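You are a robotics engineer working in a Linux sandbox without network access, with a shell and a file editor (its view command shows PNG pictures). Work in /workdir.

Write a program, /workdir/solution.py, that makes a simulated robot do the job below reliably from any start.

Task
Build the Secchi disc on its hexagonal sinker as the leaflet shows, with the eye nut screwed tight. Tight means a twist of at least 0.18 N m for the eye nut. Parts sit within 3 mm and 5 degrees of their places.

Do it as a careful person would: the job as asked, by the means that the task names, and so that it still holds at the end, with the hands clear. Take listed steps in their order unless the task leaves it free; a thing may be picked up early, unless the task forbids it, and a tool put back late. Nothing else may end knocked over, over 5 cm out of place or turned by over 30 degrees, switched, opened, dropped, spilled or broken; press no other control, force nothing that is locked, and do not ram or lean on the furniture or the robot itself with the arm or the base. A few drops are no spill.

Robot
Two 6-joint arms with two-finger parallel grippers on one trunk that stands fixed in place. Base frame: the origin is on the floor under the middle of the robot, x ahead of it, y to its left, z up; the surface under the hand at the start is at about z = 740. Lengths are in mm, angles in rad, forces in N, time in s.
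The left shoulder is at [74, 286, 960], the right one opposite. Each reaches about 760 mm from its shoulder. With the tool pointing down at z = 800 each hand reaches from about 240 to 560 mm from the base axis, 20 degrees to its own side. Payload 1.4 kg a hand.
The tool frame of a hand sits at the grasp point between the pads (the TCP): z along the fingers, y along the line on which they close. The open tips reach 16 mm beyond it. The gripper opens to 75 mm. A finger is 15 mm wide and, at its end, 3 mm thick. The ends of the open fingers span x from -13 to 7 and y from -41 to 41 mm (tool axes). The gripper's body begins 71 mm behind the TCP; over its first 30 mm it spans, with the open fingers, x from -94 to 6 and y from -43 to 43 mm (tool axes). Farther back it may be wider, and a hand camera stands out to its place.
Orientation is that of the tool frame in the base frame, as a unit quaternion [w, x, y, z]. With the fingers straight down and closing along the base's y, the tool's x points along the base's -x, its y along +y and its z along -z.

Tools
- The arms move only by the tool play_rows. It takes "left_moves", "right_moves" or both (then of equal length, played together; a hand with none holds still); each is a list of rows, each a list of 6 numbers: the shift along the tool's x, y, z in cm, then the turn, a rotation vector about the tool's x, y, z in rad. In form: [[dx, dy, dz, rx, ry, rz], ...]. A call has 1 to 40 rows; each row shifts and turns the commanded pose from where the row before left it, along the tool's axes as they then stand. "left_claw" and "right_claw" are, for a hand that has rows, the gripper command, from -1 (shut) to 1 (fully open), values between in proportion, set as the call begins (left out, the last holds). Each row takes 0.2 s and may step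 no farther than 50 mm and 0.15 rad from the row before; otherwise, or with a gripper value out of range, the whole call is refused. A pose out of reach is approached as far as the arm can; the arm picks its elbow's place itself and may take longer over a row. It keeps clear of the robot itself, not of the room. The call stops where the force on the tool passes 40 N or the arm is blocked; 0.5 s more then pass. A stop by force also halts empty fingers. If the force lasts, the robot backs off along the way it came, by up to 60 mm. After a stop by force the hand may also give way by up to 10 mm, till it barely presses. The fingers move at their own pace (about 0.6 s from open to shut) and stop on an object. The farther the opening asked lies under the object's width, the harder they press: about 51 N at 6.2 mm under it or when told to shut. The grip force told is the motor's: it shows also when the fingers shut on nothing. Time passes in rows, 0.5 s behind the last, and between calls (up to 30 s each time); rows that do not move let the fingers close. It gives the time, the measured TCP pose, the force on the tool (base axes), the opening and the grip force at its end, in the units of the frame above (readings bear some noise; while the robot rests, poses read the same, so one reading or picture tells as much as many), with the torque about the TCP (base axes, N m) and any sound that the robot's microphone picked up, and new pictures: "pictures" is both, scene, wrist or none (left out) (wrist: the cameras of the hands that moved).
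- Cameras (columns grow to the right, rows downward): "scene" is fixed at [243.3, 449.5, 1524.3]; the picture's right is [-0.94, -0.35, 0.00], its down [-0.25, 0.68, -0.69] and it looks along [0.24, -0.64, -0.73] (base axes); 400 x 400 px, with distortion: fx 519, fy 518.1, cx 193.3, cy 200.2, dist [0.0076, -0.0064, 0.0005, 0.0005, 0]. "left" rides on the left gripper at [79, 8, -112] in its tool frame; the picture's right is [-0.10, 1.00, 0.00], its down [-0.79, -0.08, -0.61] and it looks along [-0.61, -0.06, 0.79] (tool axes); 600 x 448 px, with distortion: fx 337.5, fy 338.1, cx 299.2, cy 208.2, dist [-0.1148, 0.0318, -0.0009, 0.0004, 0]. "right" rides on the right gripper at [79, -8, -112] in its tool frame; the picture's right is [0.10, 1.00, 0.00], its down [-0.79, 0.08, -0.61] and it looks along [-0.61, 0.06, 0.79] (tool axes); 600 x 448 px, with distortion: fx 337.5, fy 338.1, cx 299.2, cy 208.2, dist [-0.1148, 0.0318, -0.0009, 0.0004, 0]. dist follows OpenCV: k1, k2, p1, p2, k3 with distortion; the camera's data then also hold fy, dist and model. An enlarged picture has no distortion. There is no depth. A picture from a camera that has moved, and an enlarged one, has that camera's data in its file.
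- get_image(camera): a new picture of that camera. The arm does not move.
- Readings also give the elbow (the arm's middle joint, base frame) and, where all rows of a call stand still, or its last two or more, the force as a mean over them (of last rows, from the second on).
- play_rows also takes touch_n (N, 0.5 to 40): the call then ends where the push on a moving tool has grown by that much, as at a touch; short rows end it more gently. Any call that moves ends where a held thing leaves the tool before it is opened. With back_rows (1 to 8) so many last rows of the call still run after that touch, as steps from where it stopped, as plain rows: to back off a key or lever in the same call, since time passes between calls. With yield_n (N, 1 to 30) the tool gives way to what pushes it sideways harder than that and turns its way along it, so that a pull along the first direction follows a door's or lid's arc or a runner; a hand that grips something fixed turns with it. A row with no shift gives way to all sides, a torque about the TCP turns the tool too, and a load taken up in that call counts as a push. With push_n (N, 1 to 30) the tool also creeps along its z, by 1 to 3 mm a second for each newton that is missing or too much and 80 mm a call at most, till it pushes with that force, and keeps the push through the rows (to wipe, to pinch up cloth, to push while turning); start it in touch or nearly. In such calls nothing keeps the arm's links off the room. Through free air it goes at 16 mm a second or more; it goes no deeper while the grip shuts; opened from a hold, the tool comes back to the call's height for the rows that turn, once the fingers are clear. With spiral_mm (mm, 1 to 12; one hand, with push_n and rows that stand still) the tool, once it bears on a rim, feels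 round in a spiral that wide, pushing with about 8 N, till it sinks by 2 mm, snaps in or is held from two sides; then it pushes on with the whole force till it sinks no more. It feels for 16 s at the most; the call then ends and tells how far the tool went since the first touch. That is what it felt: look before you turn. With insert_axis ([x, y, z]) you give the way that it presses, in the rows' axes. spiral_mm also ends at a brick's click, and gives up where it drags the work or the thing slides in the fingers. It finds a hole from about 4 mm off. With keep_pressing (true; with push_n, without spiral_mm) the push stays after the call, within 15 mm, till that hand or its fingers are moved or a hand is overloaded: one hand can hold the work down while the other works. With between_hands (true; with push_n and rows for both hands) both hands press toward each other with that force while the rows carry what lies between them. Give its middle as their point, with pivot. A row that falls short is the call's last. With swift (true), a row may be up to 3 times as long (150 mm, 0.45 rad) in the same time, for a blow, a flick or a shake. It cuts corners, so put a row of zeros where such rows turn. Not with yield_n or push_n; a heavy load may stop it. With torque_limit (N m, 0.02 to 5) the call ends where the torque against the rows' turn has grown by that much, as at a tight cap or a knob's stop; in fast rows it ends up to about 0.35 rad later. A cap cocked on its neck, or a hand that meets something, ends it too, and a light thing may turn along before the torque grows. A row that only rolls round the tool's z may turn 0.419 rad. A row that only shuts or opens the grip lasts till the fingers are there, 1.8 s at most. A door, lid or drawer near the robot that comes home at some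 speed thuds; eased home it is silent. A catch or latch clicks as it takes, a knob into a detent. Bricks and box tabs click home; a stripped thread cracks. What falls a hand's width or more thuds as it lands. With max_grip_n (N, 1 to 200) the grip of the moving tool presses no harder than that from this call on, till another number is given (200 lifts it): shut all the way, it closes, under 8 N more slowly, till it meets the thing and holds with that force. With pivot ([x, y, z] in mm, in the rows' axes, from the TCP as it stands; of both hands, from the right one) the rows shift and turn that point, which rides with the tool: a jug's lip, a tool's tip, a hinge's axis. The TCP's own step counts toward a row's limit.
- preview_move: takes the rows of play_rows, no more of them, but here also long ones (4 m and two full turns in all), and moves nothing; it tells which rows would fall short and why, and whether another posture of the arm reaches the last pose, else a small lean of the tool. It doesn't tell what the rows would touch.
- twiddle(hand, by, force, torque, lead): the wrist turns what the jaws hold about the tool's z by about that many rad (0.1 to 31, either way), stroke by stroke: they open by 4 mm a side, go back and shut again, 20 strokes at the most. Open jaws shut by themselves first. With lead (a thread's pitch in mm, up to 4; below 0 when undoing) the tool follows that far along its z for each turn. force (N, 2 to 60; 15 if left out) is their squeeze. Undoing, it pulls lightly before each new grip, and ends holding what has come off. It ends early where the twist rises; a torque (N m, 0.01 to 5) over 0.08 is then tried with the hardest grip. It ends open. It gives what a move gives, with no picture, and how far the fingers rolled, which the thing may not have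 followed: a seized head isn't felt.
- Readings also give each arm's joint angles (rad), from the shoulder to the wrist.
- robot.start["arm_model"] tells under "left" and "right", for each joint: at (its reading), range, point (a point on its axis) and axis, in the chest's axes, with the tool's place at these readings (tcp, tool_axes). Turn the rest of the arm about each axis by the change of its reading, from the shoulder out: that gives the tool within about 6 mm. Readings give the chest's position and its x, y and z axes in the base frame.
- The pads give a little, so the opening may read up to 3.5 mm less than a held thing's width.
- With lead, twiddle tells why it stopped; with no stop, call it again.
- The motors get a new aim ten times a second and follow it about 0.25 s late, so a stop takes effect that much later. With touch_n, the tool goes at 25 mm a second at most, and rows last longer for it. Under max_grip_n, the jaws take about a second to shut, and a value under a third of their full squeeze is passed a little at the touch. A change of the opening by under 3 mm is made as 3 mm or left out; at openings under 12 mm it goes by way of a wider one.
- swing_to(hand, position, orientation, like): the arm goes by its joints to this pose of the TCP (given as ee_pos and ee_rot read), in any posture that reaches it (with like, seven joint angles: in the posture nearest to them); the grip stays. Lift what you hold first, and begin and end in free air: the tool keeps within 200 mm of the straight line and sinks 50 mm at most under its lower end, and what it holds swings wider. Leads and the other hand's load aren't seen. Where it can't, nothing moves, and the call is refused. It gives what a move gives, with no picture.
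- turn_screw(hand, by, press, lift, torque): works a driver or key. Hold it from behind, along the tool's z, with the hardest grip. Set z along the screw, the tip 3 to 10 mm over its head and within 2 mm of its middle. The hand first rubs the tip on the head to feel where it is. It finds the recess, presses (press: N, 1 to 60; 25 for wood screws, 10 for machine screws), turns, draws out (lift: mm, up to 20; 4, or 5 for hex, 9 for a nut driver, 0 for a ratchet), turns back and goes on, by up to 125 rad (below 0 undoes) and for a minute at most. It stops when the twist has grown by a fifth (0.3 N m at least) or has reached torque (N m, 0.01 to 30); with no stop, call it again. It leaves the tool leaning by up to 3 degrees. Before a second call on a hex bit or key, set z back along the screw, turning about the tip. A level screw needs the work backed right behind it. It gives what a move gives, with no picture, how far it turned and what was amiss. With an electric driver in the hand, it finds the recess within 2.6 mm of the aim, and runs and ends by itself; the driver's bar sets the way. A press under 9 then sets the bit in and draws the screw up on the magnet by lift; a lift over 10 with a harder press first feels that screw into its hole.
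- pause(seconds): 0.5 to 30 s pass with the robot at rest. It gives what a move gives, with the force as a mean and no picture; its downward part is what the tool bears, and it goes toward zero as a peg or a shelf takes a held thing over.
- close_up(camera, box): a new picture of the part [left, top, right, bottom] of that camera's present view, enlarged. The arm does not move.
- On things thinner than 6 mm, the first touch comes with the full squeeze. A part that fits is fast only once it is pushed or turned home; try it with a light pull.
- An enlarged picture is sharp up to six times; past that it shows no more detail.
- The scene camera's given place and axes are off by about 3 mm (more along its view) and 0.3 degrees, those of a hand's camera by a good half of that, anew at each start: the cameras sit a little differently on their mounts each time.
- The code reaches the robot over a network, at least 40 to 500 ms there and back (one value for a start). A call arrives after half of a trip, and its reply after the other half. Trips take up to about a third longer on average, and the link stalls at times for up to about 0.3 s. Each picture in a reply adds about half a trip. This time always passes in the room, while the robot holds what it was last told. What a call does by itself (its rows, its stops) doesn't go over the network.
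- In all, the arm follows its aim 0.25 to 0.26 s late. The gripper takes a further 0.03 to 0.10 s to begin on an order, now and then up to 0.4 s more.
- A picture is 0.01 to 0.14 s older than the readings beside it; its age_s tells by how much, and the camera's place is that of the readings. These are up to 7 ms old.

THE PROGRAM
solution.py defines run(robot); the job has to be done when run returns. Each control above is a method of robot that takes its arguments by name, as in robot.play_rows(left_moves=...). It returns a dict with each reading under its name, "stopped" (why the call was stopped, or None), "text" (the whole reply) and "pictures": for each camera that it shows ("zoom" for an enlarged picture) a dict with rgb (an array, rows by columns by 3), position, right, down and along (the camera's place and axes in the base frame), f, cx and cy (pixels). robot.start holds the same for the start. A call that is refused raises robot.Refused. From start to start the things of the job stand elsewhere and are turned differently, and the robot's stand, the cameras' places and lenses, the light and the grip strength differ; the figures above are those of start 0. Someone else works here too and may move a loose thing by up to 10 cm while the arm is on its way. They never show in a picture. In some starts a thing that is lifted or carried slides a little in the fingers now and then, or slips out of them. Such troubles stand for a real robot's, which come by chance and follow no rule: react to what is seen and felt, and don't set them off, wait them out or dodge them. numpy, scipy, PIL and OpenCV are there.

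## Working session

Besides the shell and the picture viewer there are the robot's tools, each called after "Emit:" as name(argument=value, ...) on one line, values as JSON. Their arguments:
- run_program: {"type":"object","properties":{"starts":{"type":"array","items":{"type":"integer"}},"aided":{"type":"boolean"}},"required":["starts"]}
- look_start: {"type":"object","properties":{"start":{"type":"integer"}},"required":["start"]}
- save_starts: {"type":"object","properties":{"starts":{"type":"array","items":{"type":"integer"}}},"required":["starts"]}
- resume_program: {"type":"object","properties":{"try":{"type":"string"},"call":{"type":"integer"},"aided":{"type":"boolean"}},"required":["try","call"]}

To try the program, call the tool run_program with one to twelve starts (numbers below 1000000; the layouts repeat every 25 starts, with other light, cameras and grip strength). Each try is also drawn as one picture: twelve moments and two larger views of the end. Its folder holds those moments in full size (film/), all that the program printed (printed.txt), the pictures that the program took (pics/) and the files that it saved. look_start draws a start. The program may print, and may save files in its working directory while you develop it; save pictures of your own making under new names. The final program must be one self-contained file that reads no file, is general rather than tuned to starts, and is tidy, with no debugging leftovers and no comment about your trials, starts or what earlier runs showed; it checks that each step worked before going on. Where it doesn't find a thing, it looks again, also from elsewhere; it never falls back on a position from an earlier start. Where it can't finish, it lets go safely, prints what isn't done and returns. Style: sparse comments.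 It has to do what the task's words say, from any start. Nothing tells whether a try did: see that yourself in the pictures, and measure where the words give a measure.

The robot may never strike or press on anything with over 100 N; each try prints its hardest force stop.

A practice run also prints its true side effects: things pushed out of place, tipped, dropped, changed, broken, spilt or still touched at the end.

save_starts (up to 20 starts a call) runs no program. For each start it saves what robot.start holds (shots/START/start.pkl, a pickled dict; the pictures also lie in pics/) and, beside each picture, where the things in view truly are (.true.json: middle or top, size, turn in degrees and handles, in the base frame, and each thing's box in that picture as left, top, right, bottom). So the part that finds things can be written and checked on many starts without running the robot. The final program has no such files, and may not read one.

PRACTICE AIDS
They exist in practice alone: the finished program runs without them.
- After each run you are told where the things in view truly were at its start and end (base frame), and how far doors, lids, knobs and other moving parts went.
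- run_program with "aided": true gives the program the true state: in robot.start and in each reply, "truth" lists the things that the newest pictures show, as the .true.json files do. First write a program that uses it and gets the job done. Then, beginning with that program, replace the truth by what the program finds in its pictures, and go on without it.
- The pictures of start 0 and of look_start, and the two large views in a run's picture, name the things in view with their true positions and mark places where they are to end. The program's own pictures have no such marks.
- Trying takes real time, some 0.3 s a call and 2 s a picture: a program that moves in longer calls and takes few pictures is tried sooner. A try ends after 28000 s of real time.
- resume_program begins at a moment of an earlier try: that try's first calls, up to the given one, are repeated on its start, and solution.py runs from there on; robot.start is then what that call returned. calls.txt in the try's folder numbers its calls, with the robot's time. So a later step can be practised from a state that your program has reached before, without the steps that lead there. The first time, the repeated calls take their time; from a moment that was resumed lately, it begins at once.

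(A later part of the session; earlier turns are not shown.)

```bash
cd /workdir && cat dev/job.py
```

```text
SURVEY = ((340, 190, 0.2, 0.78), (300, 60, 0, 0.75), (340, 330, -0.1, 0.7), (260, 200, 0.4, 0.6))  # x, y, yaw, least support


class Trouble(Exception):
    pass


class OutOfReach(Trouble):
    def __init__(self, text, disc_may_hinder):
        super().__init__(text)
        self.disc_may_hinder = disc_may_hinder


class Job:
    def __init__(self, robot):
        self.bench = Bench()
        self.plan = Planner(self.bench)
        self.arms = [Arm(robot, 'right'), Arm(robot, 'left')]
        self.arm, self.setbacks = None, (Trouble, robot.Refused)
        self.undoing = self.wrenched = self.tight = False

    # Moving

    def spread(self):
        for arm in sorted(self.arms, key=lambda arm: abs(arm.read[0][1])):
            arm.swing([arm.home], gap=75)

    def park(self):
        if self.arm is not None:
            self.travel(self.arm, *true_pose(self.arm.side, self.arm.home, 0, self.arm.error))
            self.arm = None

    def travel(self, arm, p, R, gap=None):
        if arm is not self.arm:
            self.park()
        self.arm = arm
        if gap is not None and abs(gap - arm.gap) > 3:
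            arm.grip(gap)
        free, stops = self.plan.route(arm, p, R)
        log('travel', arm.name, p, round(free, 1), len(stops))  # dbg
        if free < -2:
            raise Trouble('no clear way for the %s hand' % arm.name)
        sag = arm.sag() if self.bench.held is self.bench.disc else 0
        for q in stops:
            if arm.swing([q + sag], rest=1):
                raise Trouble('the %s hand was stopped on its way' % arm.name)

    def rise(self, height):
        """Goes straight up; what is on the stud is taken right off it."""
        part = self.bench.held
        if part is not None and np.linalg.norm(part.sole()[:2]) < 10:
            height = max(height, STUD_H + 20 - part.sole()[2])
        self.arm.lift(height, 10 if part is self.bench.disc else height)

    def let_go(self):
        part = self.bench.held
        R = tipped(part.R, UP) if part.R[2, 2] > 0.9 else part.R
        part.put(R, part.sole() + part.foot * R[:, 2])
        self.arm.grip(min(75, self.arm.gap + 14))

    # Looking

    def scan(self):
        """Corrects the arm by a picture, notes which parts have gone from their places and looks for missing ones."""
        arm, bench = self.arm, self.bench
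        pic = arm.look()
        fit = bench.calibrate(arm, pic)
        if fit.count > 120 and fit.support < 0.33 and bench.held is None and bench.disc.t is not None:
            arm.astray = True
            raise Trouble('the board is not where the %s hand takes it to be' % arm.name)
        for part in bench.loose():
            if part.t is not None and bench.gone(bench.cover(bench.view(arm, pic), part, part.t), part):
                log('gone', part.name, truly(self, part))  # dbg
                self.measure(part)
        for part in bench.loose():
            if part.t is None:
                self.seek(part, bench.view(arm, pic))

    def seek(self, part, view):
        """Enlarges the places of a picture where a missing part may be; with each miss, a poorer fit will do."""
        def accept(fit):
            log('spot', part.name, fit and (round(fit.support, 2), round(fit.count), fit.t, fit.R[:, 2], truly(self, part, fit)))  # dbg
            if fit is not None:
                support = max(part.sure, GOOD - 0.01 * part.misses - 0.002 * max(fit.count - 60, 0))
                if fit.meets(support, max(30, 45 - part.misses)):
                    part.put(fit.R, fit.t)
            part.misses += 1
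        bench = self.bench
        if part.last_seen is not None and np.linalg.norm(part.last_seen[:2]) < 70 and view.sees(STUD_H * UP):
            accept(bench.on_stud(self.zoom(part, (bench.top() + STUD_H + part.height) / 2 * UP, 35), part))
        for uv in bench.spots(view, part):
            if part.t is None:
                X = bench.surface(view, uv, 8)
                accept(bench.identify(self.zoom(part, X + 8 * UP, 22), part, X))

    def zoom(self, part, X, margin=10):
        view = self.arm.adopt(self.arm.zoom(X, part.size + margin))
        if self.bench.held not in (None, part):
            view.hide(self.bench.held.outline(), 4)
        return self.bench.cover(view, part, X)

    def visit(self, X, swerve=0.0, distance=330.0, arms=None):
        """Looks at X with the hand that gets there best."""
        for arm in arms or sorted(self.arms, key=lambda arm: abs(arm.bearing(X)) - 0.3 * (arm is self.arm)):
            pose = self.plan.vantage(arm, np.array(X, float), swerve * arm.side, distance)
            if pose is not None:
                self.travel(arm, *pose, gap=75)
                return self.scan()

    def survey(self, arm):
        """Lets an arm find the board and learn its own errors from it, anew."""
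        self.park()
        arm.forget()
        for x, y, yaw, support in SURVEY:
            arm.swing([inverse(arm.side, np.array([x, arm.side * y, 980.0]), tool_rot(-arm.side * yaw))[0]], rest=1)
            pic = arm.look()
            if arm.find_mount(pic) and self.bench.guess_board(arm, pic):
                if self.bench.calibrate(arm, pic, 0, support, 90).meets(support, 90):
                    break
        else:
            arm.swing([arm.home])
            raise Trouble('the board was not found')
        self.arm, arm.astray = arm, False
        self.scan()
        self.visit([0, 100 * (arm.side > 0), 0], 0.3, 270, [arm])

    def find(self, part):
        """Looks from one place after another until a part is found."""
        places = [(0, -200), (-20, -40), (-130, -120), (0, 110), (-20, -340), (-150, 100), (-170, -300), (-40, 330)]
        if part.last_seen is not None:
            places.insert(0, part.last_seen[:2])
        for swerve in (0.0, 0.5, -0.5):
            for x, y in places:
                if part.t is not None:
                    return
                self.visit([x, y, 0], swerve)
            if part.t is None and part.last_seen is not None:
                self.bench.shift_leaflet(part.last_seen)
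        if part.t is None:
            raise OutOfReach('the %s was not found' % part.name, True)

    def measure(self, part):
        """Refits a lying part in an enlarged picture; if it isn't there, it counts as lost."""
        view = self.zoom(part, part.t)
        fit = self.bench.refit(view, part)
        log('measure', part.name, round(fit.support, 2), round(fit.count), fit.t, fit.R[:, 2], round(np.degrees(yaw_of(fit.R)), 1), truly(self, part, fit))  # dbg
        keep('measure', view, part, fit)  # dbg
        if fit.support < part.sure:
            part.lose()
            return False
        part.put(fit.R, fit.t)
        return True

    def measure_held(self):
        """Refits the held part in an enlarged picture."""
        arm, part = self.arm, self.bench.held
        if arm.gap < EMPTY:
            raise Trouble('the %s slipped out' % part.name)
        view = self.zoom(part, part.t)
        fit = self.bench.refit_held(view, part)
        log('held', part.name, round(fit.support, 2), round(fit.count), (fit.t - arm.p) @ arm.R, fit.R[:, 2] @ arm.R, arm.gap, fit.t, truly(self, part, fit))  # dbg
        keep('held', view, part, fit, arm)  # dbg
        if fit.support < 0.45:
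            raise Trouble('the %s is not in the fingers as it should be' % part.name)
        part.put(fit.R, fit.t, arm)

    # Handling

    def approach(self, part, onward):
        """Hovers over a part that has been measured from there; gives the grasp."""
        measured = False
        for _ in range(6):
            self.find(part)
            g = self.plan.grasp(self.arms, part, onward)
            while g is None and self.bench.shift_leaflet(part.t):
                g = self.plan.grasp(self.arms, part, onward)
            if g is None:
                part.lose()
                near_disc = np.linalg.norm(part.last_seen[:2]) < COVERED + 60
                raise OutOfReach('there is no way to take the %s' % part.name, near_disc)
            log('grasp', part.name, g.arm.name, round(g.merit, 1), g.p, round(wrap(heading(g.R) - g.arm.bearing(g.p)), 2), round(np.arctan2(-g.R[2, 0], -g.R[2, 2]), 2), g.gap)  # dbg
            if measured and np.linalg.norm(g.p + HOVER * UP - g.arm.p) < 15 and np.linalg.norm(rotvec(g.R @ g.arm.R.T)) < 0.2:
                return g
            self.travel(g.arm, g.p + HOVER * UP, g.R, g.gap)
            self.scan()
            measured = part.t is not None and self.measure(part)
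        raise Trouble('the %s keeps moving' % part.name)

    def reach_round(self, part, g):
        """Brings the open fingers down round a part, by what the camera sees of it."""
        arm, planned, stops = g.arm, part.t, 0
        allowed = np.array([1.7, 2.5, 1.7] if g.width > 15 else [3.5, 4.0, 2.5])
        arm.go(g.p + 14 * UP, g.R, step=8, gap=g.gap)
        arm.settle(g.p + 14 * UP, g.R, 2.0, 3.0)
        self.bench.calibrate(arm, arm.look())
        for attempt in range(6):
            if not self.measure(part) or np.linalg.norm(part.t - planned) > 6:
                raise Trouble('the %s is not where it was' % part.name)
            p = g.p + (part.t - planned) * [1, 1, 0.5]
            miss = arm.miss(p, g.R, FINGER_CORNER) @ rz(heading(g.R))
            log('miss', miss, arm.force, stops)  # dbg
            if (np.abs(miss - 0.4 * UP) < allowed + 0.15 * attempt + 1.5 * stops * UP).all():
                return
            if stops == 2:
                break
            arm.settle(p + (4 - miss[2] * (stops > 0)) * UP, g.R, 1.0, 1.8)
            stops += arm.lower(p, g.R, 3)
        raise Trouble('the fingers do not get to the %s' % part.name)

    def pick(self, part, onward):
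        """Takes a part with a grasp that `onward` rates well."""
        g = self.approach(part, onward)
        arm = g.arm
        self.plan.bad_grasps.append(g)
        self.reach_round(part, g)
        arm.grip(0, part.force)
        log('gap', arm.gap, arm.reply[arm.name + '_gripper_force'], arm.p - g.p, arm.force)  # dbg
        if not -5 < arm.gap - g.width < 3:
            arm.grip(g.gap)
            raise Trouble('the fingers missed the %s' % part.name)
        self.plan.bad_grasps.pop()
        part.put(part.R, part.t, arm)
        part.steady = self.wrenched = False
        self.rise(HOVER)
        self.measure_held()

    def carry_to_spot(self):
        """Holds the part over a place that is seen to be free; gives the pose that sets it down there."""
        arm, part = self.arm, self.bench.held
        for _ in range(3):
            pose = self.plan.spot(arm, part)
            if pose is None:
                self.measure_held()
                raise Trouble('there is no free place for the %s' % part.name)
            self.travel(arm, pose[0] + 30 * UP, pose[1])
            self.scan()
            if self.bench.room(part.outline() - 20 * UP).min() > 5:
                break
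        return pose

    def set_aside(self):
        """Sets the held part down; where it stops high over the surface, another place is tried."""
        arm, part = self.arm, self.bench.held
        for last in (False, True):
            p, R = self.carry_to_spot()
            arm.settle(p + 12 * UP, R, 3, 4)
            arm.lower(p, R, 5)
            log('aside', part.name, part.t, part.R[:, 2], arm.p - p, truly(self, part))  # dbg
            if last or floor_depth(part.outline()).min() < 6:
                break
            self.plan.bad_spots.append(part.t)
            self.rise(30)
        self.let_go()
        self.rise(HOVER)
        self.scan()
        if part.t is not None:
            self.measure(part)

    def move_aside(self, part):
        """Moves a part out of the way; the nut is stood up, or else laid so that it can be, each time on another place."""
        def onward(arm, R, hold, gap):
            tilt = standing_tilt(part, R, hold) if part is self.bench.nut else 0.0
            return -30.0 if tilt is None else -30 * tilt
        self.pick(part, onward)
        self.set_aside()
        if part is self.bench.nut and part.t is not None and not part.stands():
            self.plan.bad_spots.append(part.t)

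    def pose_for(self, X, R):
        """The tool's pose, near the axes R, that holds the part upright with the mouth of its hole at X."""
        part = self.bench.held
        Rh = part.pose[0]
        R = tipped(R, Rh[:, 2])
        if part is self.bench.disc:
            R = rz(DISC_LEAD - wrap(2 * yaw_of(R @ Rh)) / 2) @ R
        return X - R @ part.mouth(), R

    def aim_at_stud(self, xy, R):
        """Holds the part's mouth just over the stud."""
        arm, part = self.arm, self.bench.held
        for _ in range(3):
            arm.settle(*self.pose_for(np.r_[xy, STUD_H + 3.5], R), 0.6, 1.5, part.mouth())
            self.bench.calibrate(arm, arm.look())
            self.measure_held()
            if np.linalg.norm(part.sole()[:2] - xy) < 1.0 and part.R[2, 2] > np.cos(0.03):
                break

    def enter(self, xy, R):
        """Lowers the held part on the stud's tip; tells whether that went into the hole."""
        part = self.bench.held
        for _ in range(2):
            self.arm.lower(*self.pose_for(np.r_[xy, STUD_H - 7], R), 2.5, part.mouth())
            self.measure_held()
            log('try', xy, part.sole())  # dbg
            xy, depth = part.sole()[:2], STUD_H - part.sole()[2]
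            if depth > (2.3 if part is self.bench.nut else 4.5):
                return True
            if depth < 1.8:
                break
        return False

    def thread(self):
        """Puts the held part over the stud and lowers it as far as it goes; each miss tells where the stud is not."""
        arm, part, bench = self.arm, self.bench.held, self.bench
        _, R = self.plan.at_stud(arm, part, arm.R, part.pose, arm.gap + 14)
        if R is None:
            raise Trouble('the %s cannot be brought to the stud as it is held' % part.name)
        self.travel(arm, *self.pose_for((STUD_H + (30 if part is bench.disc else 18)) * UP, R))
        bench.calibrate(arm, arm.look())
        self.measure_held()
        places = np.mgrid[-6:6.1:0.5, -5:5.1:0.5].reshape(2, -1).T
        odds = (1 + np.square(places / [2.6, 1.9]).sum(1)) ** -3
        places = places @ rz(heading(R))[:2, :2].T

        def near(xy):
            return np.exp(-0.5 * (np.linalg.norm(places - xy, axis=1) / 1.2) ** 3)
        for _ in range(18):
            xy = max(places, key=lambda xy: near(xy) @ odds)
            self.aim_at_stud(xy, R)
            above, start = arm.aim, part.sole()[:2]
            if self.enter(xy, R):
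                break
            odds *= (1 - 0.4 * near((start + xy) / 2)) * (1 - 0.5 * near(part.sole()[:2]))
            arm.send([(above[0] + 4 * UP, above[1])], step=4)
        else:
            raise Trouble('the %s does not find the stud' % part.name)
        if part is not bench.nut:
            arm.lower(*self.pose_for(np.r_[part.sole()[:2], bench.top() + 0.5], R), 7, part.mouth())
        self.let_go()
        self.rise(max(HOVER, STUD_H + 30 - arm.p[2]))

    def inspect(self, part):
        """Measures a part that should sit on the stud; tells whether it does."""
        self.visit(part.t, 0.0, 320 if part is self.bench.disc else 240)
        return part.t is not None and self.measure(part) and self.bench.seated(part)

    def rehearse(self, part, onward):
        """Corrects the empty arm where it will thread a part that hides the board from its camera."""
        g = self.plan.grasp(self.arms, part, onward)
        R = g and self.plan.at_stud(g.arm, part, g.R, hold_of(part, g), g.gap)[1]
        if R is not None:
            p = STUD_H * UP - R @ g.R.T @ (part.sole() - g.p)
            for height in (60, 15):
                self.travel(g.arm, p + height * UP, R, 75)
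                self.scan()

    def mount(self, part):
        bench = self.bench

        def onward(arm, R, hold, gap):
            return max(-60, self.plan.at_stud(arm, part, R, hold, gap)[0])
        if not bench.seated(part):
            if part is bench.disc:
                self.rehearse(part, onward)
            self.pick(part, onward)
            self.thread()
            if not self.inspect(part):
                raise Trouble('the %s does not sit on the stud' % part.name)
        part.put(tipped(part.R, UP), (part.t[2] if part is bench.nut else bench.top() + part.foot) * UP)
        part.steady = True
        bench.stack.append(part)

    # Screwing

    def stroke(self, eye, yaw, last, lean):
        """Turns the nut on with a light grip, which gives way at the stop, and from there in small steps with a growing one."""
        arm, force = self.arm, 12
        arm.grip(0, force)
        log('stroke', arm.gap, arm.twist, arm.force)  # dbg
        while arm.twist < TIGHT:
            if arm.gap < EMPTY:
                raise Trouble('the fingers missed the eye nut')
            if yaw < last + 0.01:
                return False
            resists = arm.gap > 10 or arm.twist > 0.25
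            force = max(force + 5, 22) if resists else 12
            yaw = max(yaw - (0.03 if resists else 0.35), last)
            stopped = arm.nudge(*wrench_pose(eye, yaw, lean), 0.6 if resists else 1.0, turn=0.08,
                                gap=0, max_grip_n=min(force, 50), rest=2 * resists)
            log('turn', round(yaw, 2), force, arm.twist, arm.gap, arm.force, arm.p - wrench_pose(eye, yaw, lean)[0])  # dbg
            if stopped:
                raise Trouble('the hand was stopped while it turned the eye nut')
        return True

    def screw(self):
        bench, nut = self.bench, self.bench.nut
        sweeps = {arm: self.plan.sweep(arm, nut.t) for arm in self.arms}
        arm = max(self.arms, key=lambda arm: sweeps[arm][0] + 0.25 * (arm is self.arm))
        _, lean, first, last = sweeps[arm]
        log('sweep', arm.name, np.array(sweeps[arm]))  # dbg
        yaw, eye = (first + last) / 2, nut.t.copy()
        self.travel(arm, *wrench_pose(eye + HOVER * UP, yaw, lean), gap=WRENCH_GAP)
        bench.calibrate(arm, arm.look())
        arm.go(*wrench_pose(eye, yaw, lean), step=10)
        for count in range(24):
            arm.send([arm.reading_for(*wrench_pose(eye, a, lean)) for a in np.linspace(yaw, first, 20)[1:]], turn=0.13)
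            if count % 4 == 0:
                bench.calibrate(arm, arm.look(), 0.05)
            arm.settle(*wrench_pose(eye, first, lean), 1.5, 2.0, tries=6)
            try:
                tight = self.stroke(eye, first, last, lean)
            finally:
                arm.grip(WRENCH_GAP)
            yaw, eye[2] = last, max(eye[2] - 0.6, bench.top() + nut.foot)
            nut.put(rz(heading(arm.R)), eye.copy())
            if tight:
                break
        self.rise(HOVER)
        return tight

    def fasten(self):
        """Screws the nut on; once it has been seen again, checks that it stopped on the collar."""
        bench, nut = self.bench, self.bench.nut
        if self.wrenched:
            self.wrenched, self.tight = False, nut.sole()[2] < bench.top() + 2.5
            return
        try:
            self.wrenched = self.screw()
        except Trouble:
            nut.lose()
            raise
        finally:
            bench.stack.remove(nut)
        if not self.inspect(nut):
            raise Trouble('the eye nut is not seen on the stud')

    # The whole job

    def step(self):
        bench = self.bench
        if bench.held is not None:
            return self.set_aside()
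        if bench.nut in bench.stack:
            return self.fasten()
        if self.undoing and bench.disc in bench.stack:
            return self.move_aside(bench.stack.pop())
        self.undoing = False
        for part in bench.loose() if bench.disc not in bench.stack else ():
            self.find(part)
        part = bench.next_part()
        if part is bench.disc:
            for other in bench.loose():
                self.find(other)
                if other is not part and (np.linalg.norm(other.t[:2]) < COVERED or bench.on_disc(other)):
                    return self.move_aside(other)
        self.find(part)
        if part is bench.nut and not part.stands():
            return self.move_aside(part)
        self.mount(part)

    def back_off(self):
        if self.arm is not None:
            if self.arm.p[2] < STUD_H + 70:
                self.rise(30)
            if self.bench.held is not None and self.arm.gap < EMPTY:
                self.bench.held.lose()

    def work(self):
        self.spread()
        misses = 0
        for _ in range(40):
            try:
                for arm in self.arms[::-1]:
                    if arm.astray:
                        self.survey(arm)
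                checkpoint(self)  # dbg
                self.step()
                misses = 0
            except self.setbacks as trouble:
                print('Trying again:', trouble)
                misses = misses + 1 if isinstance(trouble, OutOfReach) else 0
                self.undoing = misses == 2 and trouble.disc_may_hinder
                self.back_off()
            if self.tight or misses > 3:
                break

    def finish(self):
        """Leaves the hands empty and clear."""
        if self.bench.held is not None:
            try:
                self.set_aside()
            except self.setbacks:
                self.back_off()
        if self.bench.held is not None:
            self.arm.lower(np.r_[self.arm.p[:2], TABLE], self.arm.R, 8)
            self.let_go()
            self.rise(HOVER)
        self.park()


def run(robot):
    job = Job(robot)
    resume(job)  # dbg
    try:
        job.work()
        job.finish()
    except job.setbacks as trouble:
        print('The hands are not clear:', trouble)
    missing = [part.name for part in job.bench.parts if part not in job.bench.stack]
    if missing:
        print('Not done: not on the sinker:', ', '.join(missing))
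    print('The Secchi disc is built and its eye nut is tight.' if job.tight else 'Not done: the eye nut is not tight.')
```

```bash
cd /workdir && cat dev/arm.py dev/parts.py
```

```text
# What the motors don't tell: joint offsets, tilt and height of the arm's foot, give under weight, play in the first joint,
# link lengths, the hand's seat on the wrist, four errors that pass as the arm moves, and the board's place and turn.
ERROR_SIZE = np.r_[0.002, 0.025, 0.025, 0.04, 0.05, 0.03, 0.012, 0.012, 6, 0.002, 0.004, 0.012, 0.012, 0.0007,
                   1.5, 1.5, 0.004, 0.004, 0.004, 1.5, 1.5, 1.5, 0.0015, 0.6, 0.6, 0.5, 30, 30, 0.06]
BOARD = slice(26, 29)
PLAY = 0.0017
VIEW_NOISE = np.array([0.002, 0.002, 0.002, 0.2, 0.2, 0.2])
STILL = [0.0] * 6
EMPTY = 4.5  # fingers that shut further than this hold nothing


def true_pose(side, q, play, error):
    """The tool's pose in the board's axes."""
    p, R, points, axes = forward(side, q)
    centres = ((points[1] + points[2]) / 2, (points[2] + points[3]) / 2, points[4], p - 30 * R[:, 0] - 95 * R[:, 2])
    moments = np.array([1.2, 1.0, 0.85, 0.65])[:, None] * centres
    q = q + error[:6]
    q[0] += error[22] - play * (PLAY + error[13])
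    for j in range(1, 5):
        arm = moments[j - 1:].sum(0) - (3.7, 2.5, 1.5, 0.65)[j - 1] * points[j]
        q[j] += error[8 + j] * 0.00981 * (axes[j, 1] * arm[0] - axes[j, 0] * arm[1])
    p, R, points, _ = forward(side, q)
    p = p + error[14] * (points[2] - points[1]) / UPPER + error[15] * (points[3] - points[2]) / FORE + R @ error[19:22]
    tilt, (x, y, turn) = rot([error[6], error[7], 0]), error[BOARD]
    p = points[0] + tilt @ (p - points[0]) + error[23:26] - [x, y, BOARD_TOP - error[8]]
    return rz(-turn) @ p, rz(-turn) @ tilt @ R @ rot(error[16:19])


class Arm:
    """One arm. Its poses are true ones: what the motors read, corrected by what its camera has seen."""

    def __init__(self, robot, name):
        self.robot, self.name, self.side = robot, name, 1 if name == 'left' else -1
        self.error, self.q, self.play, self.astray = np.zeros(len(ERROR_SIZE)), None, 0.0, True
        self.note(robot.start)
        self.forget()
        self.lens, self.mount, self.mount_support = View(robot.start['pictures'][name]), np.zeros(3), 0.0
        self.lens.R, self.lens.t = self.read[1].T @ self.lens.R, (self.lens.t - self.read[0]) @ self.read[1]
        self.find_mount(robot.start['pictures'][name])
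        self.aim, self.home = self.read, inverse(self.side, np.array([250, 430 * self.side, 980.0]), DOWN)[0]

    def note(self, reply):
        w, x, y, z = reply[self.name + '_ee_rot']
        read = np.array(reply[self.name + '_ee_pos'], float), Rot.from_quat([x, y, z, w]).as_matrix()
        q, joints = inverse(self.side, *read)[0], np.delete(reply[self.name + '_joint angles'], 2)
        self.place(read, q if np.abs(q - joints).max() < 0.02 else joints)
        self.reply, self.gap = reply, float(reply[self.name + '_finger_gap'])
        self.twist = float(reply[self.name + '_ft_torque'][2])
        self.force = np.array(reply[self.name + '_force'], float)  # dbg

    def place(self, read, q):
        if self.q is not None:
            keep = np.ones(len(ERROR_SIZE))
            keep[22], keep[23:26] = np.exp(-abs(q[0] - self.q[0]) / 0.01), np.exp(-np.linalg.norm(q - self.q) / 0.8)
            self.error = self.error * keep
            self.cov = self.cov * np.outer(keep, keep) + np.diag((1 - keep ** 2) * ERROR_SIZE ** 2)
            self.play = self.play_at(q)
        self.read, self.q = read, q
        self.correct(self.error)

    def play_at(self, q):
        return float(np.clip(self.play + (q[0] - self.q[0]) / PLAY, -1, 1))

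    def to_base(self, p, R):
        x, y, turn = self.error[BOARD]
        return rz(turn) @ p + [x, y, BOARD_TOP], rz(turn) @ R

    def reading_for(self, p, R, rounds=4):
        """The pose that the motors read when the hand truly stands at (p, R)."""
        rp, rR = p, R = self.to_base(p, R)
        for _ in range(rounds):
            q = inverse(self.side, rp, rR)[0]
            fp, fR = forward(self.side, q)[:2]
            tp, tR = self.to_base(*true_pose(self.side, q, self.play_at(q), self.error))
            rp, rR = p + fp - tp, R @ tR.T @ fR
        return rp, rR

    def send(self, aims, step=25.0, turn=0.1, gap=None, rest=0, **options):
        """Plays straight lines through these motor poses; returns why it was stopped, if it was."""
        rows, (p0, R0) = [], self.aim
        for p, R in aims:
            v = rotvec(R0.T @ R)
            n = int(max(1, np.ceil(np.linalg.norm(p - p0) / step), np.ceil(np.linalg.norm(v) / turn)))
            rows += [np.r_[(p - p0) @ R0 @ rot(v * i / n) / (10 * n), v / n].tolist() for i in range(n)]
            p0, R0 = p, R
        rows += [STILL] * rest
        if gap is not None:
            options[self.name + '_claw'] = float(np.clip(gap / 37.5 - 1, -1, 1))
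        short = False
        for i in range(0, len(rows), 40):
            self.note(self.robot.play_rows(**{self.name + '_moves': rows[i:i + 40]}, **options))
            if self.reply['stopped']:
                self.aim = self.read
                return self.reply['stopped']
            short = short or 'out of reach' in self.reply['text']
        lag = max(np.linalg.norm(p0 - self.read[0]), 200 * np.linalg.norm(rotvec(R0.T @ self.read[1])))
        if short: log('SHORT', round(lag), self.reply['text'].split('out of reach')[-1][:130])  # dbg
        self.aim = self.read if lag > (12 if short else 50) else (p0, R0)
        return None

    def go(self, p, R=None, **options):
        return self.send([self.reading_for(p, self.R if R is None else R)], **options)

    def swing(self, stops, **options):
        """Goes through these joint angles, each joint at an even pace."""
        aims, q0 = [], inverse(self.side, *self.aim)[0]
        for q in stops:
            n = int(np.ceil(np.abs(q - q0).max() / 0.06)) + 1
            aims += [forward(self.side, q0 + (q - q0) * (i + 1) / n)[:2] for i in range(n)]
            q0 = q
        return self.send(aims, step=45, turn=0.14, **options)

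    def joints_for(self, p, R):
        return inverse(self.side, *self.reading_for(p, R))[0]

    def nudge(self, p, R, gain=1.0, **options):
        """Moves by what the hand lacks of (p, R), so that sag and friction are made up for."""
        rp, rR = self.reading_for(p, R)
        shift, turn = gain * (rp - self.read[0]), np.min(gain) * rotvec(rR @ self.read[1].T)
        return self.send([(self.aim[0] + shift, rot(turn) @ self.aim[1])], **options)

    def miss(self, p, R, point):
        """What a point of the tool lacks of its place at the pose (p, R)."""
        return p + R @ point - self.p - self.R @ point

    def settle(self, p, R, across, height, point=FINGER_CORNER, tries=10):
        """Nudges until a point of the tool is this close to its place; if something is in the way, it eases off."""
        lag = self.aim[0] - self.read[0]
        for _ in range(tries):
            x, y, z = self.miss(p, R, point)
            if (np.hypot(x, y) < across and abs(z) < height) or self.nudge(p, R, 0.75, step=8):
                break
            if np.linalg.norm(self.aim[0] - self.read[0] - lag) > 18:
                self.send([(self.read[0] + lag, self.aim[1])], step=8)
                break

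    def lower(self, p, R, step, point=FINGER_CORNER):
        """Comes straight down on a pose in shrinking steps; where the hand sinks no more, it eases off and tells so."""
        idle, above, easy = 0.0, -self.miss(p, R, point)[2], self.aim
        while above > 0.7 and idle < 13 and self.gap > EMPTY:
            down, sideways = np.clip(0.7 * above, 1.3 + 0.15 * idle, step), 0.6 * (idle < 8)
            if self.nudge(p + (above - down) * UP, R, (sideways, sideways, 1), step=4):
                return True
            expected, above = above - down, -self.miss(p, R, point)[2]
            idle = max(0.0, idle + above - expected)
            easy = self.aim if idle < 4 else easy
            log('down', self.p + self.R @ point, self.aim[0] - self.read[0], self.force, round(idle, 1), self.gap)  # dbg
        if idle > 6:
            self.send([easy], step=4)
        return above > 0.7

    def lift(self, height, step):
        """Goes straight up, however the arm sags under a load."""
        p, R = self.p + height * UP, self.R
        for _ in range(int(height / step) + 5):
            if self.p[2] > p[2] - 6 or self.nudge(np.r_[p[:2], min(self.p[2] + step, p[2])], R, step=6):
                break

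    def sag(self):
        """How far the joints lag behind their aims."""
        return inverse(self.side, *self.aim)[0] - self.q

    def bearing(self, X):
        """The heading from the arm's foot to X."""
        x, y, _ = self.to_base(np.asarray(X, float), DOWN)[0] - [60, 300 * self.side, 0]
        return np.arctan2(y, x) - self.error[BOARD][2]

    def grip(self, gap, force=200):
        return self.send([], gap=gap, rest=2, max_grip_n=force)

    def adopt(self, pic):
        """Gives a picture of this hand's camera the hand's true pose, and masks the hand in it."""
        view = View(pic)
        p, R = self.read
        view.R, view.t = self.R @ R.T @ view.R, self.p + self.R @ ((view.t - p) @ R + self.mount)
        for hull in hand_hulls(self.gap):
            view.hide(hull @ self.R.T + self.p, 2)
        return view

    def follow(self, pic):
        """Takes note of how far the arm has crept on, which only the camera's place in a picture tells."""
        R = camera_axes(pic) @ self.lens.R.T
        read = np.array(pic['position'], float) - R @ (self.lens.t - self.mount), R
        q = inverse(self.side, *read)[0]
        if np.abs(q - self.q).max() < 0.04:
            self.place(read, q)
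        return pic

    def look(self):
        return self.follow(self.robot.get_image(camera=self.name)['pictures'][self.name])

    def zoom(self, X, radius):
        """An enlarged picture of the ball round X."""
        X, size = (X - self.p) @ self.R, np.array([self.lens.w, self.lens.h])
        half = np.clip(radius * self.lens.scale(X) / self.lens.h, 1 / 12, 1 / 2) * size
        centre = np.clip(self.lens.project(X), half, size - half)
        box = [int(round(k)) for k in np.r_[centre - half, centre + half]]
        return self.follow(self.robot.close_up(camera=self.name, box=box)['pictures']['zoom'])

    def find_mount(self, pic):
        """Measures where the camera sits by the fingers that it sees; the clearest picture counts."""
        view, along = View(pic), np.r_[0, 0, 0, self.lens.R[:, 2]]
        view.R, view.t = self.lens.R, self.lens.t - self.mount
        cov = np.diag([1e-10] * 3 + [4.0] * 3) + 16 * np.outer(along, along)
        for depth in (0, -7, 7):
            fit = Fit(view, lambda eye: finger_edges(self.gap), np.eye(3), np.zeros(3), cov, (6, 4, 3, 2, 1, 1), depth * along)
            if fit.support > self.mount_support:
                self.lens.t, self.mount, self.mount_support = view.t - fit.t, -fit.t, fit.support
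        log('mount', self.name, self.mount, round(self.mount_support, 2))  # dbg
        return self.mount_support > 0.55

    def doubt(self, slid=0.0):
        """How the board seems to turn and shift for each error, the covariance of that, and the errors' own."""
        A = np.zeros((6, len(ERROR_SIZE)))
        for i, h in enumerate(0.02 * ERROR_SIZE):
            p, R = true_pose(self.side, self.q, self.play, self.error + h * np.eye(len(ERROR_SIZE))[i])
            back = self.R @ R.T
            A[:, i] = np.r_[rotvec(back), self.p - back @ p] / h
        cov = self.cov.copy()
        cov[BOARD, BOARD] += np.diag(np.square(slid * ERROR_SIZE[BOARD]))
        S = A @ cov @ A.T
        return A, S + np.diag(VIEW_NOISE ** 2 + 0.002 * np.diag(S)), cov

    def learn(self, fit, A, S, cov):
        K = cov @ A.T @ np.linalg.inv(S)
        self.cov = cov - K @ (S - fit.cov) @ K.T
        self.correct(self.error + K @ fit.x)

    def forget(self):
        self.cov = np.diag(ERROR_SIZE ** 2)
        self.correct(np.r_[np.zeros(BOARD.start), self.error[BOARD]])

    def correct(self, error):
        self.error = error
        self.p, self.R = true_pose(self.side, self.q, self.play, error)


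SQUASH = 0.032  # a cushion in the grip is this much narrower and taller


class Part:
    """A part with its pose (R, t), which rides with the hand that holds it; t is None while it isn't found."""
    hand, pose, last_seen, misses, steady = None, (np.eye(3), None), None, 0, False
    sure = 0.6  # the least share of its shape that a fit lays on edges

    @property
    def R(self):
        return self.pose[0] if self.hand is None else self.hand.R @ self.pose[0]

    @property
    def t(self):
        return self.pose[1] if self.hand is None else self.hand.p + self.hand.R @ self.pose[1]

    def put(self, R, t, hand=None):
        self.hand, self.pose = hand, (R, t) if hand is None else (hand.R.T @ R, (t - hand.p) @ hand.R)

    def lose(self):
        self.last_seen, self.misses = self.last_seen if self.t is None else self.t, 0
        self.put(np.eye(3), None)

    def sole(self):
        """The mouth of its hole, whose axis is the part's z."""
        return self.t - self.foot * self.R[:, 2]

    def mouth(self):
        """That mouth in the axes of the hand that holds it."""
        return self.pose[1] - self.foot * self.pose[0][:, 2]

    def distance(self, P):
        return self.depth((P - self.t) @ self.R)

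    def outline(self):
        return self.skin @ self.R.T + self.t

    def hulls(self):
        return [self.outline()]

    def placed_edges(self, eye):
        return moved(self.edges((eye - self.t) @ self.R), self.R, self.t)

    def grasps(self):
        """Axes (y: closing, z: up), middle, depth of the finger corners under it, and width of each grasp."""
        return [(self.R @ rz(a), self.t, self.bite, self.width) for a in np.radians(np.arange(0, 360, 10))]


class Ring(Part):
    def __init__(self, name, r, height, cue, force):
        self.name, self.r, self.height, self.cue, self.force = name, r, height, cue, force
        self.foot, self.width, self.bite, self.size = height / 2, 2 * r, height / 2 - 1.2, r + 2
        self.skin = drum(r, -self.foot, self.foot)

    def edges(self, eye):
        E = cylinder(eye, self.r - 0.1, 0.15 - self.foot, self.foot - 0.15, 60, self.cue)
        if self.hand is not None and self.cue is RED:
            across = self.pose[0][1]
            E[:, :3] += SQUASH * (E[:, :3] * UP - np.outer(E[:, :3] @ across, across))
        return E

    def depth(self, P):
        return column_depth(P, self.r, -self.foot, self.foot)

    def rests(self, X):
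        """The axes and heights with which it may lie at X, a point on the surface under it."""
        poses = [(np.eye(3), X[2] + self.foot)]
        if X[2] < 1 and -8 < off_board(X) < self.r + 8:
            poses += [(rot(0.4 * e), 2.0) for e in compass(8) @ rz(np.pi / 8)]
        if fixture_depth(X + 8 * UP) < self.r:
            poses += [(rot(a * e), X[2] + self.foot + a * self.r) for e in compass(8) for a in (0.5, 0.9)]
        return poses

    def signs(self, view):
        r, g, b = np.moveaxis(view.smooth + 8, -1, 0)
        return (g < 0.56 * r) & (b > 0.62 * g) if self.cue is RED else (b < 0.55 * g) & (g < 1.05 * r) & (g > 0.5 * r)


class Disc(Part):
    name, r, plate, hub, height, foot, force = 'disc', 100.0, 6.0, 14.0, 20.0, 13.0, 200
    width, bite, size = 2 * hub, 5.0, 105.0
    face, steady = plate - foot, True
    skin = np.concatenate([drum(r, -foot, face, 40), drum(r / 2, -foot, face), drum(hub, -foot, height - foot)])

    def edges(self, eye):
        out = [cylinder(eye, self.r - 0.2, -self.foot, self.face, 90, creases=False),
               cylinder(eye, self.hub, self.face, self.height - self.foot - 0.2, 24)]
        for i in range(4 if eye[2] > self.face + 15 else 0):
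            A, dark = rz(i * np.pi / 2), (-1) ** i
            out.append(line(A @ [22, 0.3 * dark, self.face], A @ [self.r, 0.3 * dark, self.face], 10, A @ [0, dark, 0], DARK))
        return np.concatenate(out)

    def depth(self, P):
        return np.minimum(column_depth(P, self.r, -self.foot, self.face),
                          column_depth(P, self.hub, -self.foot, self.height - self.foot))

    def crossing(self, eye, D):
        """How many times D lies from the eye to the disc's face, infinite where the ray misses it."""
        eye, D = (eye - self.t) @ self.R, D @ self.R
        k = (self.face - 2 - eye[2]) / np.where(np.abs(D[..., 2]) < 1e-9, 1e-9, D[..., 2])
        hit = eye + k[..., None] * D
        return np.where((k > 0) & (np.hypot(hit[..., 0], hit[..., 1]) < self.r + 3), k, np.inf)

    def rests(self, X):
        ways = [(np.zeros(3), 0), (np.zeros(3), STAND_H)] + [(0.22 * e, 0.22 * self.r) for e in compass(6)]
        return [(rot(v) @ rz(a), X[2] + self.foot + z) for v, z in ways for a in np.arange(0, np.pi, 0.2)]

    def signs(self, view):
        return view.smooth.max(2) < 0.38 * np.percentile(view.smooth[..., 1], 90)


class Nut(Part):
    """The origin is the middle of its eye, which lies in its x-z plane."""
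    name, boss, boss_h, foot, eye_r, wire, force = 'eye nut', 12.0, 12.8, 31.0, 13.8, 3.95, 30
    width, size, height, lying_tilt, sure = 2 * (eye_r + wire), 34.0, foot + eye_r + wire, 1.815, 0.5
    skin = np.concatenate([drum(boss, -foot, boss_h - foot), drum(eye_r + wire - 1, 1 - wire, wire - 1)[:, [0, 2, 1]]])

    def edges(self, eye):
        e = compass(40)[:, [0, 2, 1]]
        C, T = self.eye_r * e, np.cross([0, 1, 0], e)
        out = np.cross(T, eye - C)
        out /= np.linalg.norm(out, axis=1)[:, None]
        E = np.concatenate([edge_rows(C + self.wire * out, T, -out), edge_rows(C - self.wire * out, T, out),
                            cylinder(eye, self.boss, -self.foot, self.boss_h - self.foot, 40)])
        return E[unhidden(E[:, :3], eye, self.depth)]

    def depth(self, P):
        wire = np.hypot(np.hypot(P[..., 0], P[..., 2]) - self.eye_r, P[..., 1]) - self.wire
        return np.minimum(wire, column_depth(P, self.boss, -self.foot, self.boss_h + 1.4 - self.foot))

    def rests(self, X):
        tilts = self.lying_tilt + np.array([0, -0.26, 0.22] if X[2] < 1 and abs(off_board(X)) < 40 else [0])
        poses = [(rz(a) @ rx(tilt), X[2] + 7.3) for a in np.radians(np.arange(0, 360, 10)) for tilt in tilts]
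        return poses + [(rz(a), X[2] + self.foot) for a in np.radians(np.arange(0, 180, 20))]

    def signs(self, view):
        grey = np.log(view.smooth.mean(2) + 25)
        return np.hypot(cv2.Sobel(grey, cv2.CV_32F, 1, 0), cv2.Sobel(grey, cv2.CV_32F, 0, 1)) > 0.42

    def hulls(self):
        return np.split(self.outline(), 2)

    def stands(self):
        return self.R[2, 2] > 0.9

    def grasps(self):
        """Across the eye; as it lies, also aslant, end to end, and by the wire with one finger in the eye."""
        radii = [self.R @ ry(a)[:, 0] for a in ((0,) if self.stands() else (0, -0.3, 0.3, -0.6, 0.6))]
        holds = [(e, self.t, self.width) for e in radii]
        if abs(self.R[2, 2]) < 0.5:
            holds.append((unit(self.R[:, 2] * [1, 1, 0]), self.t - 8 * self.R[:, 2] * [1, 1, 0], self.height + 1))
            holds += [(unit(e * [1, 1, 0]), self.t + s * self.eye_r * e, 2 * self.wire + 1) for e in radii for s in (-1, 1)]
        out = []
        for y, middle, width in holds:
            z = unit(UP - y * y[2])
            out += [(np.stack([np.cross(s * y, z), s * y, z], 1), middle, 10 if self.stands() else 6, width) for s in (-1, 1)]
        return out
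```

```bash
cd /workdir && cat dev/plan.py dev/dv.py 2>/dev/null; cat dv.py; ls runs/040_start276 runs/040_start282 | head -40; ls runs/040_start276/pics | wc -l
```

```text
HOVER, WRENCH_GAP = 45.0, 54.0
BODY_EDGES = ((GRIPPER_AT, 172, 857, 72), (CAMERA_AT, 150, 840, 50), (CAMERA_AT, 110, 970, 70))  # tool point, x, z, berth
LEANS = (0.0, 0.2, 0.35, 0.5, 0.63, 0.75)
Grasp = namedtuple('Grasp', 'merit arm p R width gap')


def tipped(R, axis, tilt=0.0):
    """The tool's axes R, turned as little as it takes to give `axis` of the tool this tilt from upright."""
    a = R @ axis
    return rot(unit(np.cross(a, UP) + [1e-9, 0, 0]) * (np.arccos(np.clip(a[2], -1, 1)) - tilt)) @ R


def body_room(p, R):
    """How far the hand is from the front edges of the robot's own stand and chest, at a pose in the base frame."""
    return min(np.linalg.norm(np.maximum((p + R @ point)[::2] - (x, z), 0)) - berth for point, x, z, berth in BODY_EDGES)


def heading(R):
    return np.arctan2(-R[0, 1], R[1, 1])


def hold_of(part, grasp):
    """The part's pose in the axes of the hand that takes it like this."""
    return grasp.R.T @ part.R, (part.t - grasp.p) @ grasp.R


def wrench_pose(eye, yaw, lean):
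    """The pose whose pads lie on the faces of the nut's eye, above its boss."""
    R = tool_rot(yaw, lean)
    return eye + rz(yaw) @ [20 * lean - 11, 0, -11.5] - R @ FINGER_CORNER, R


def standing_tilt(nut, R, hold):
    """The least tilt at which the nut, held like this, can be set on its foot with the hand clear of the table."""
    (Rh, th), balls = hold, hand_balls(50)
    for tilt in np.arange(0, 0.37, 0.04) if abs(th[1]) < 6 else ():
        up = tipped(R, Rh[:, 2], tilt)[2]
        if (balls[:, :3] @ up - balls[:, 3]).min() - ((nut.skin @ Rh.T + th) @ up).min() > 11:
            return tilt
    return None


class Planner:
    """Chooses poses and paths that the arms reach and that keep clear of what is on the bench."""

    def __init__(self, bench):
        self.bench, self.bad_spots, self.bad_grasps = bench, [], []

    def ease(self, arm, p, R):
        """How much reach the arm has to spare at a pose, in about mm; below 0 it is out of reach."""
        q, spare = inverse(arm.side, *arm.to_base(p, R))
        if spare < -25 or abs(q[5]) > 2.15:
            return -25.0
        p, R = arm.reading_for(p, R, 2)
        q, spare = inverse(arm.side, p, R)
        return min(spare - 10, 250 * (np.minimum(q - Q_LOW, Q_HIGH - q).min() - 0.06), 3 * body_room(p, R), 50.0)

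    def clearance(self, p, R, gap, part=None):
        """The hand's distance from all things, but for the fingers' from `part` and what is under it, which comes second."""
        bench, balls = self.bench, hand_balls(round(gap))
        P, r = balls[:, :3] @ R.T + p, balls[:, 3]
        close = [] if part in (None, bench.held) else [part] + [bench.disc] * bench.on_disc(part)
        near = np.min([floor_depth(P)] + [thing.distance(P) for thing in close], 0) - r
        return min((bench.room(P, *close) - r).min(), near[r > 0].min()), near[r == 0].min()

    def freedom(self, arm, p, R):
        """The distance of a hand and its load from all things."""
        free, part = min(self.clearance(p, R, arm.gap)), self.bench.held
        if part is not None:
            Rh, th = part.pose
            P = (part.skin @ Rh.T + th) @ R.T + p
            free = min(free, self.bench.room(P).min(), floor_depth(P).min(), part.depth(((STUD_H * UP - p) @ R - th) @ Rh))
        return free

    def route(self, arm, p, R):
        """The joint angles at the corners of the lowest clear way to a pose."""
        def joints(p, R):
            return np.clip(arm.joints_for(p, R), Q_LOW + 0.03, Q_HIGH - 0.03)
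        goal, routes = joints(p, R), []
        berth = 26 if self.bench.held is self.bench.disc else 14
        enough = min(berth, self.freedom(arm, arm.p, arm.R) - 1, self.freedom(arm, p, R) - 1)
        low = min(arm.p[2], p[2])
        for level in low + np.array([0, 25, 50, 80, 115, 150, 200]):
            stops = [joints(np.r_[arm.p[:2], level], arm.R)] if level > arm.p[2] + 5 else []
            stops += [joints(np.r_[p[:2], level], R), goal] if level > p[2] + 5 else [goal]
            free = np.inf
            for a, b in zip([arm.q] + stops, stops):
                for q in np.linspace(a, b, int(np.abs(b - a).max() / 0.035) + 2)[1:]:
                    free = min(free, self.freedom(arm, *true_pose(arm.side, q, 0, arm.error)),
                               body_room(*forward(arm.side, q)[:2]) + 14)
            routes.append((free, stops))
            if free >= enough:
                break
        return max(routes, key=lambda route: route[0])

    def vantage(self, arm, X, swerve=0.0, distance=330.0):
        """A pose from which the hand's camera sees X past the finger tips."""
        for far in (distance, 0.8 * distance):
            for lean in (-0.1, 0.05, 0.2, 0.35, 0.5, 0.7):
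                R = tool_rot(arm.bearing(X) + swerve, lean)
                p = X - R @ (CAMERA_AT + far * unit([-0.42, 0, 0.9]))
                if self.ease(arm, p, R) > 12 and self.freedom(arm, p, R) > 25:
                    return p, R
        return None

    def drawbacks(self, part, g):
        """What speaks against a grasp: things between the camera and the part, and like grasps that have failed."""
        P = part.outline()[::3] + 2 * UP
        sight = g.p + g.R @ CAMERA_AT - P
        hidden = (self.bench.room(P[:, None] + np.linspace(0.05, 0.7, 14)[:, None] * sight[:, None], part) < 0).any(1)
        failed = [np.exp(-np.linalg.norm(rotvec(bad.R @ g.R.T)) ** 2 / 0.3) for bad in self.bad_grasps
                  if bad.arm is g.arm and np.linalg.norm(bad.p - g.p) < 12]
        return 25 * hidden.mean() + 10 * sum(failed)

    def grasp(self, arms, part, onward):
        """The best grasp of a part; `onward` rates what can be done with it afterwards."""
        options = []
        for G, middle, bite, width in part.grasps():
            for lean in LEANS:
                R = G @ tool_rot(0, lean)
                p = middle + G @ [-6 * (1 - lean / 0.785), 0, -bite] - R @ FINGER_CORNER
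                eases = {arm: min(self.ease(arm, p + h * UP, R) for h in (0, HOVER)) for arm in arms}
                if max(eases.values()) < 0:
                    continue
                for gap in (width + 14, width + 8):
                    lift = max(0.0, 1.0 - 0.72 * self.clearance(p, R, gap, part)[1])
                    p_up = p + lift * UP
                    clear = min(self.clearance(p_up + h * UP, R, g, part)[0]
                                for h, g in ((0, gap), (0, width), (10, gap), (25, gap)))
                    for arm, ease in eases.items():
                        if lift < 2.9 and clear > 1 and ease >= 0:
                            merit = (2 * min(clear, 8) + 0.3 * ease - 8 * abs(lean - 0.5) - 4 * lift + 0.8 * (gap - width)
                                     - 30 * abs(G[2, 1]) - 3 * abs(wrap(heading(R) - arm.bearing(p)))
                                     - min(2.0, 8 * np.linalg.norm(rotvec(R @ arm.R.T))))
                            options.append(Grasp(merit, arm, p_up, R, width, gap))
                    if clear > 8:
                        break
        best = None
        for g in sorted(options, key=lambda g: -g.merit)[:400]:
            if best is not None and g.merit <= best.merit:
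                break
            merit = g.merit - self.drawbacks(part, g) + onward(g.arm, g.R, hold_of(part, g), g.gap)
            if merit > (-np.inf if best is None else best.merit):
                best = g._replace(merit=merit)
        return best

    def at_stud(self, arm, part, R, hold, gap):
        """The best tool axes for threading a part that is held like this, with their merit (0 at best)."""
        Rh, th = hold
        sole, level = th - part.foot * Rh[:, 2], tipped(R, Rh[:, 2])
        if part is self.bench.disc:
            spin = -yaw_of(level @ Rh)
            turns = [(spin + a, 0.0) for a in (0, np.pi)]
        else:
            turns = [(arm.bearing(np.zeros(3)) - heading(level) + a, 3 * abs(a)) for a in (0, -0.3, 0.3, -0.6, 0.6, -0.9, 0.9)]
        best = -np.inf, None
        for turn, cost in turns:
            if -cost > best[0]:
                R = rz(turn) @ level
                places = [z * UP - R @ sole for z in (STUD_H + 16, self.bench.top())]
                ease = min(self.ease(arm, p, R) for p in places)
                clear = self.clearance(places[1] + 10 * UP, R, gap, part)[0] if ease >= 0 else 0
                merit = 0.3 * (ease - 50) + min(clear - 8, 0) - cost
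                if ease >= 0 and clear > 3 and merit > best[0]:
                    best = merit, R
        return best

    def spot(self, arm, part):
        """A pose that sets the held part on a free place where the disc won't cover it; the nut on its foot, if that can be."""
        tilts = (standing_tilt(part, arm.R, part.pose), part.lying_tilt) if part is self.bench.nut else (0.0,)
        poses = (self.spot_for(arm, part, tipped(arm.R, part.pose[0][:, 2], tilt)) for tilt in tilts if tilt is not None)
        return next((pose for pose in poses if pose is not None), None)

    def spot_for(self, arm, part, level):
        Rh, th = part.pose
        lowest = min(((part.skin @ Rh.T + th) @ level[2]).min(), (hand_balls(round(arm.gap))[:20, :3] @ level[2]).min())
        grid = np.mgrid[-190:61:25, -380:321:25, 0:1].reshape(3, -1).T.astype(float)
        grid[off_board(grid) > 0, 2] = TABLE
        flat = np.abs(off_board(grid)) + (50 if part is self.bench.disc else 15 - part.size)
        space = np.minimum(self.bench.room(grid + 10 * UP) - part.size, flat)
        costs = 0.03 * np.linalg.norm(grid - part.t, axis=1) + 0.2 * np.maximum(50 - space, 0)
        costs[(space < 20) | (np.linalg.norm(grid[:, :2], axis=1) < COVERED + 25)] = np.inf
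        for X in self.bad_spots:
            costs[np.linalg.norm((grid - X)[:, :2], axis=1) < 45] = np.inf
        best = -np.inf, None
        for i in np.argsort(costs):
            for turn in (0, 0.5, -0.5, 1.0, -1.0, 1.4, -1.4, 1.7, -1.7, 1.9, -1.9):
                merit = -costs[i] - 2 * abs(turn)
                if merit <= best[0]:
                    break
                R = rz(arm.bearing(grid[i]) + turn - heading(level)) @ level
                p = np.r_[grid[i, :2] - (R @ th)[:2], grid[i, 2] - lowest]
                if part is self.bench.nut:
                    merit -= self.retake_cost(arm, R @ Rh, p + R @ th)
                if merit > best[0]:
                    ease = min(self.ease(arm, p + h * UP, R) for h in (0, HOVER))
                    merit += 0.3 * (min(ease, 35) - 35)
                    if ease >= 0 and merit > best[0] and self.clearance(p, R, arm.gap + 14)[0] > 8:
                        best = merit, (p, R)
        return best[1]

    def retake_cost(self, arm, R, t):
        """How hard it is to take the nut, set down like this, with the lean that its next move needs."""
        if R[2, 2] > 0.9:
            tools, askew = [tool_rot(yaw_of(R) + a, 0.55) for a in (-np.pi / 2, np.pi / 2)], 0.0
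        else:
            boss = np.arctan2(-R[1, 2], -R[0, 2])
            tools, askew = [tool_rot(boss, 0.72)], max(0.0, abs(wrap(boss - arm.bearing(t))) - 1.0)
        poses = [(t - tool @ [1.5, 0, 12], tool) for tool in tools]
        return 12 * askew + 30 * all(self.ease(arm, *pose) < 20 or self.clearance(*pose, 50)[0] < 8 for pose in poses)

    def sweep(self, arm, eye):
        """The merit, lean and first and last heading of the best stroke round the stud."""
        strokes = []
        for lean in np.arange(0.45, 1.2, 0.1):
            ends = []
            for way in (1, -1):
                yaw = arm.bearing(eye)
                for _ in range(30):
                    p, R = wrench_pose(eye, yaw + 0.04 * way, lean)
                    if self.ease(arm, p, R) < 3 or self.clearance(p, R, WRENCH_GAP, self.bench.nut)[0] < 8:
                        break
                    yaw += 0.04 * way
                ends.append(yaw)
            strokes.append((3 * min(ends[0] - ends[1], 2.3) - lean, lean, *ends))
        return max(strokes)
import json,pickle,glob,os,sys,numpy as np,cv2
from PIL import Image
np.set_printoptions(precision=2,suppress=True,linewidth=170)
def load_mods(*names):
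    g={}
    exec(''.join(open(f'/workdir/dev/{n}.py').read() for n in names),g)
    return g
def pic(path):
    path=path.replace('.png','')
    d=json.load(open(path+'.json'));d['rgb']=np.array(Image.open(path+'.png').convert('RGB'));return d
def dots(img,uv,col=(255,0,255),k=1,r=1):
    for u,v in np.reshape(uv,(-1,2)):
        if np.isfinite(u) and abs(u)<1e4 and abs(v)<1e4: cv2.circle(img,(int(round(((u+.5)*k-.5)*16)),int(round(((v+.5)*k-.5)*16))),int(r*16),col,-1,cv2.LINE_AA,4)
    return img
def big(img,k): return cv2.resize(img,None,fx=k,fy=k,interpolation=cv2.INTER_CUBIC)
def grid(img,k=2,step=50):
    I=big(img,k)
    for x in range(0,img.shape[1],step):
        cv2.line(I,(x*k,0),(x*k,8),(255,255,0));cv2.putText(I,str(x),(x*k+2,18),0,.4,(255,255,0))
    for y in range(0,img.shape[0],step):
        cv2.line(I,(0,y*k),(8,y*k),(255,255,0));cv2.putText(I,str(y),(10,y*k+4),0,.4,(255,255,0))
    return I
from mont import mont
runs/040_start276:
calls.txt
film
film.png
pics
printed.txt
solution.py

runs/040_start282:
calls.txt
film
film.png
pics
printed.txt
solution.py
1006
```

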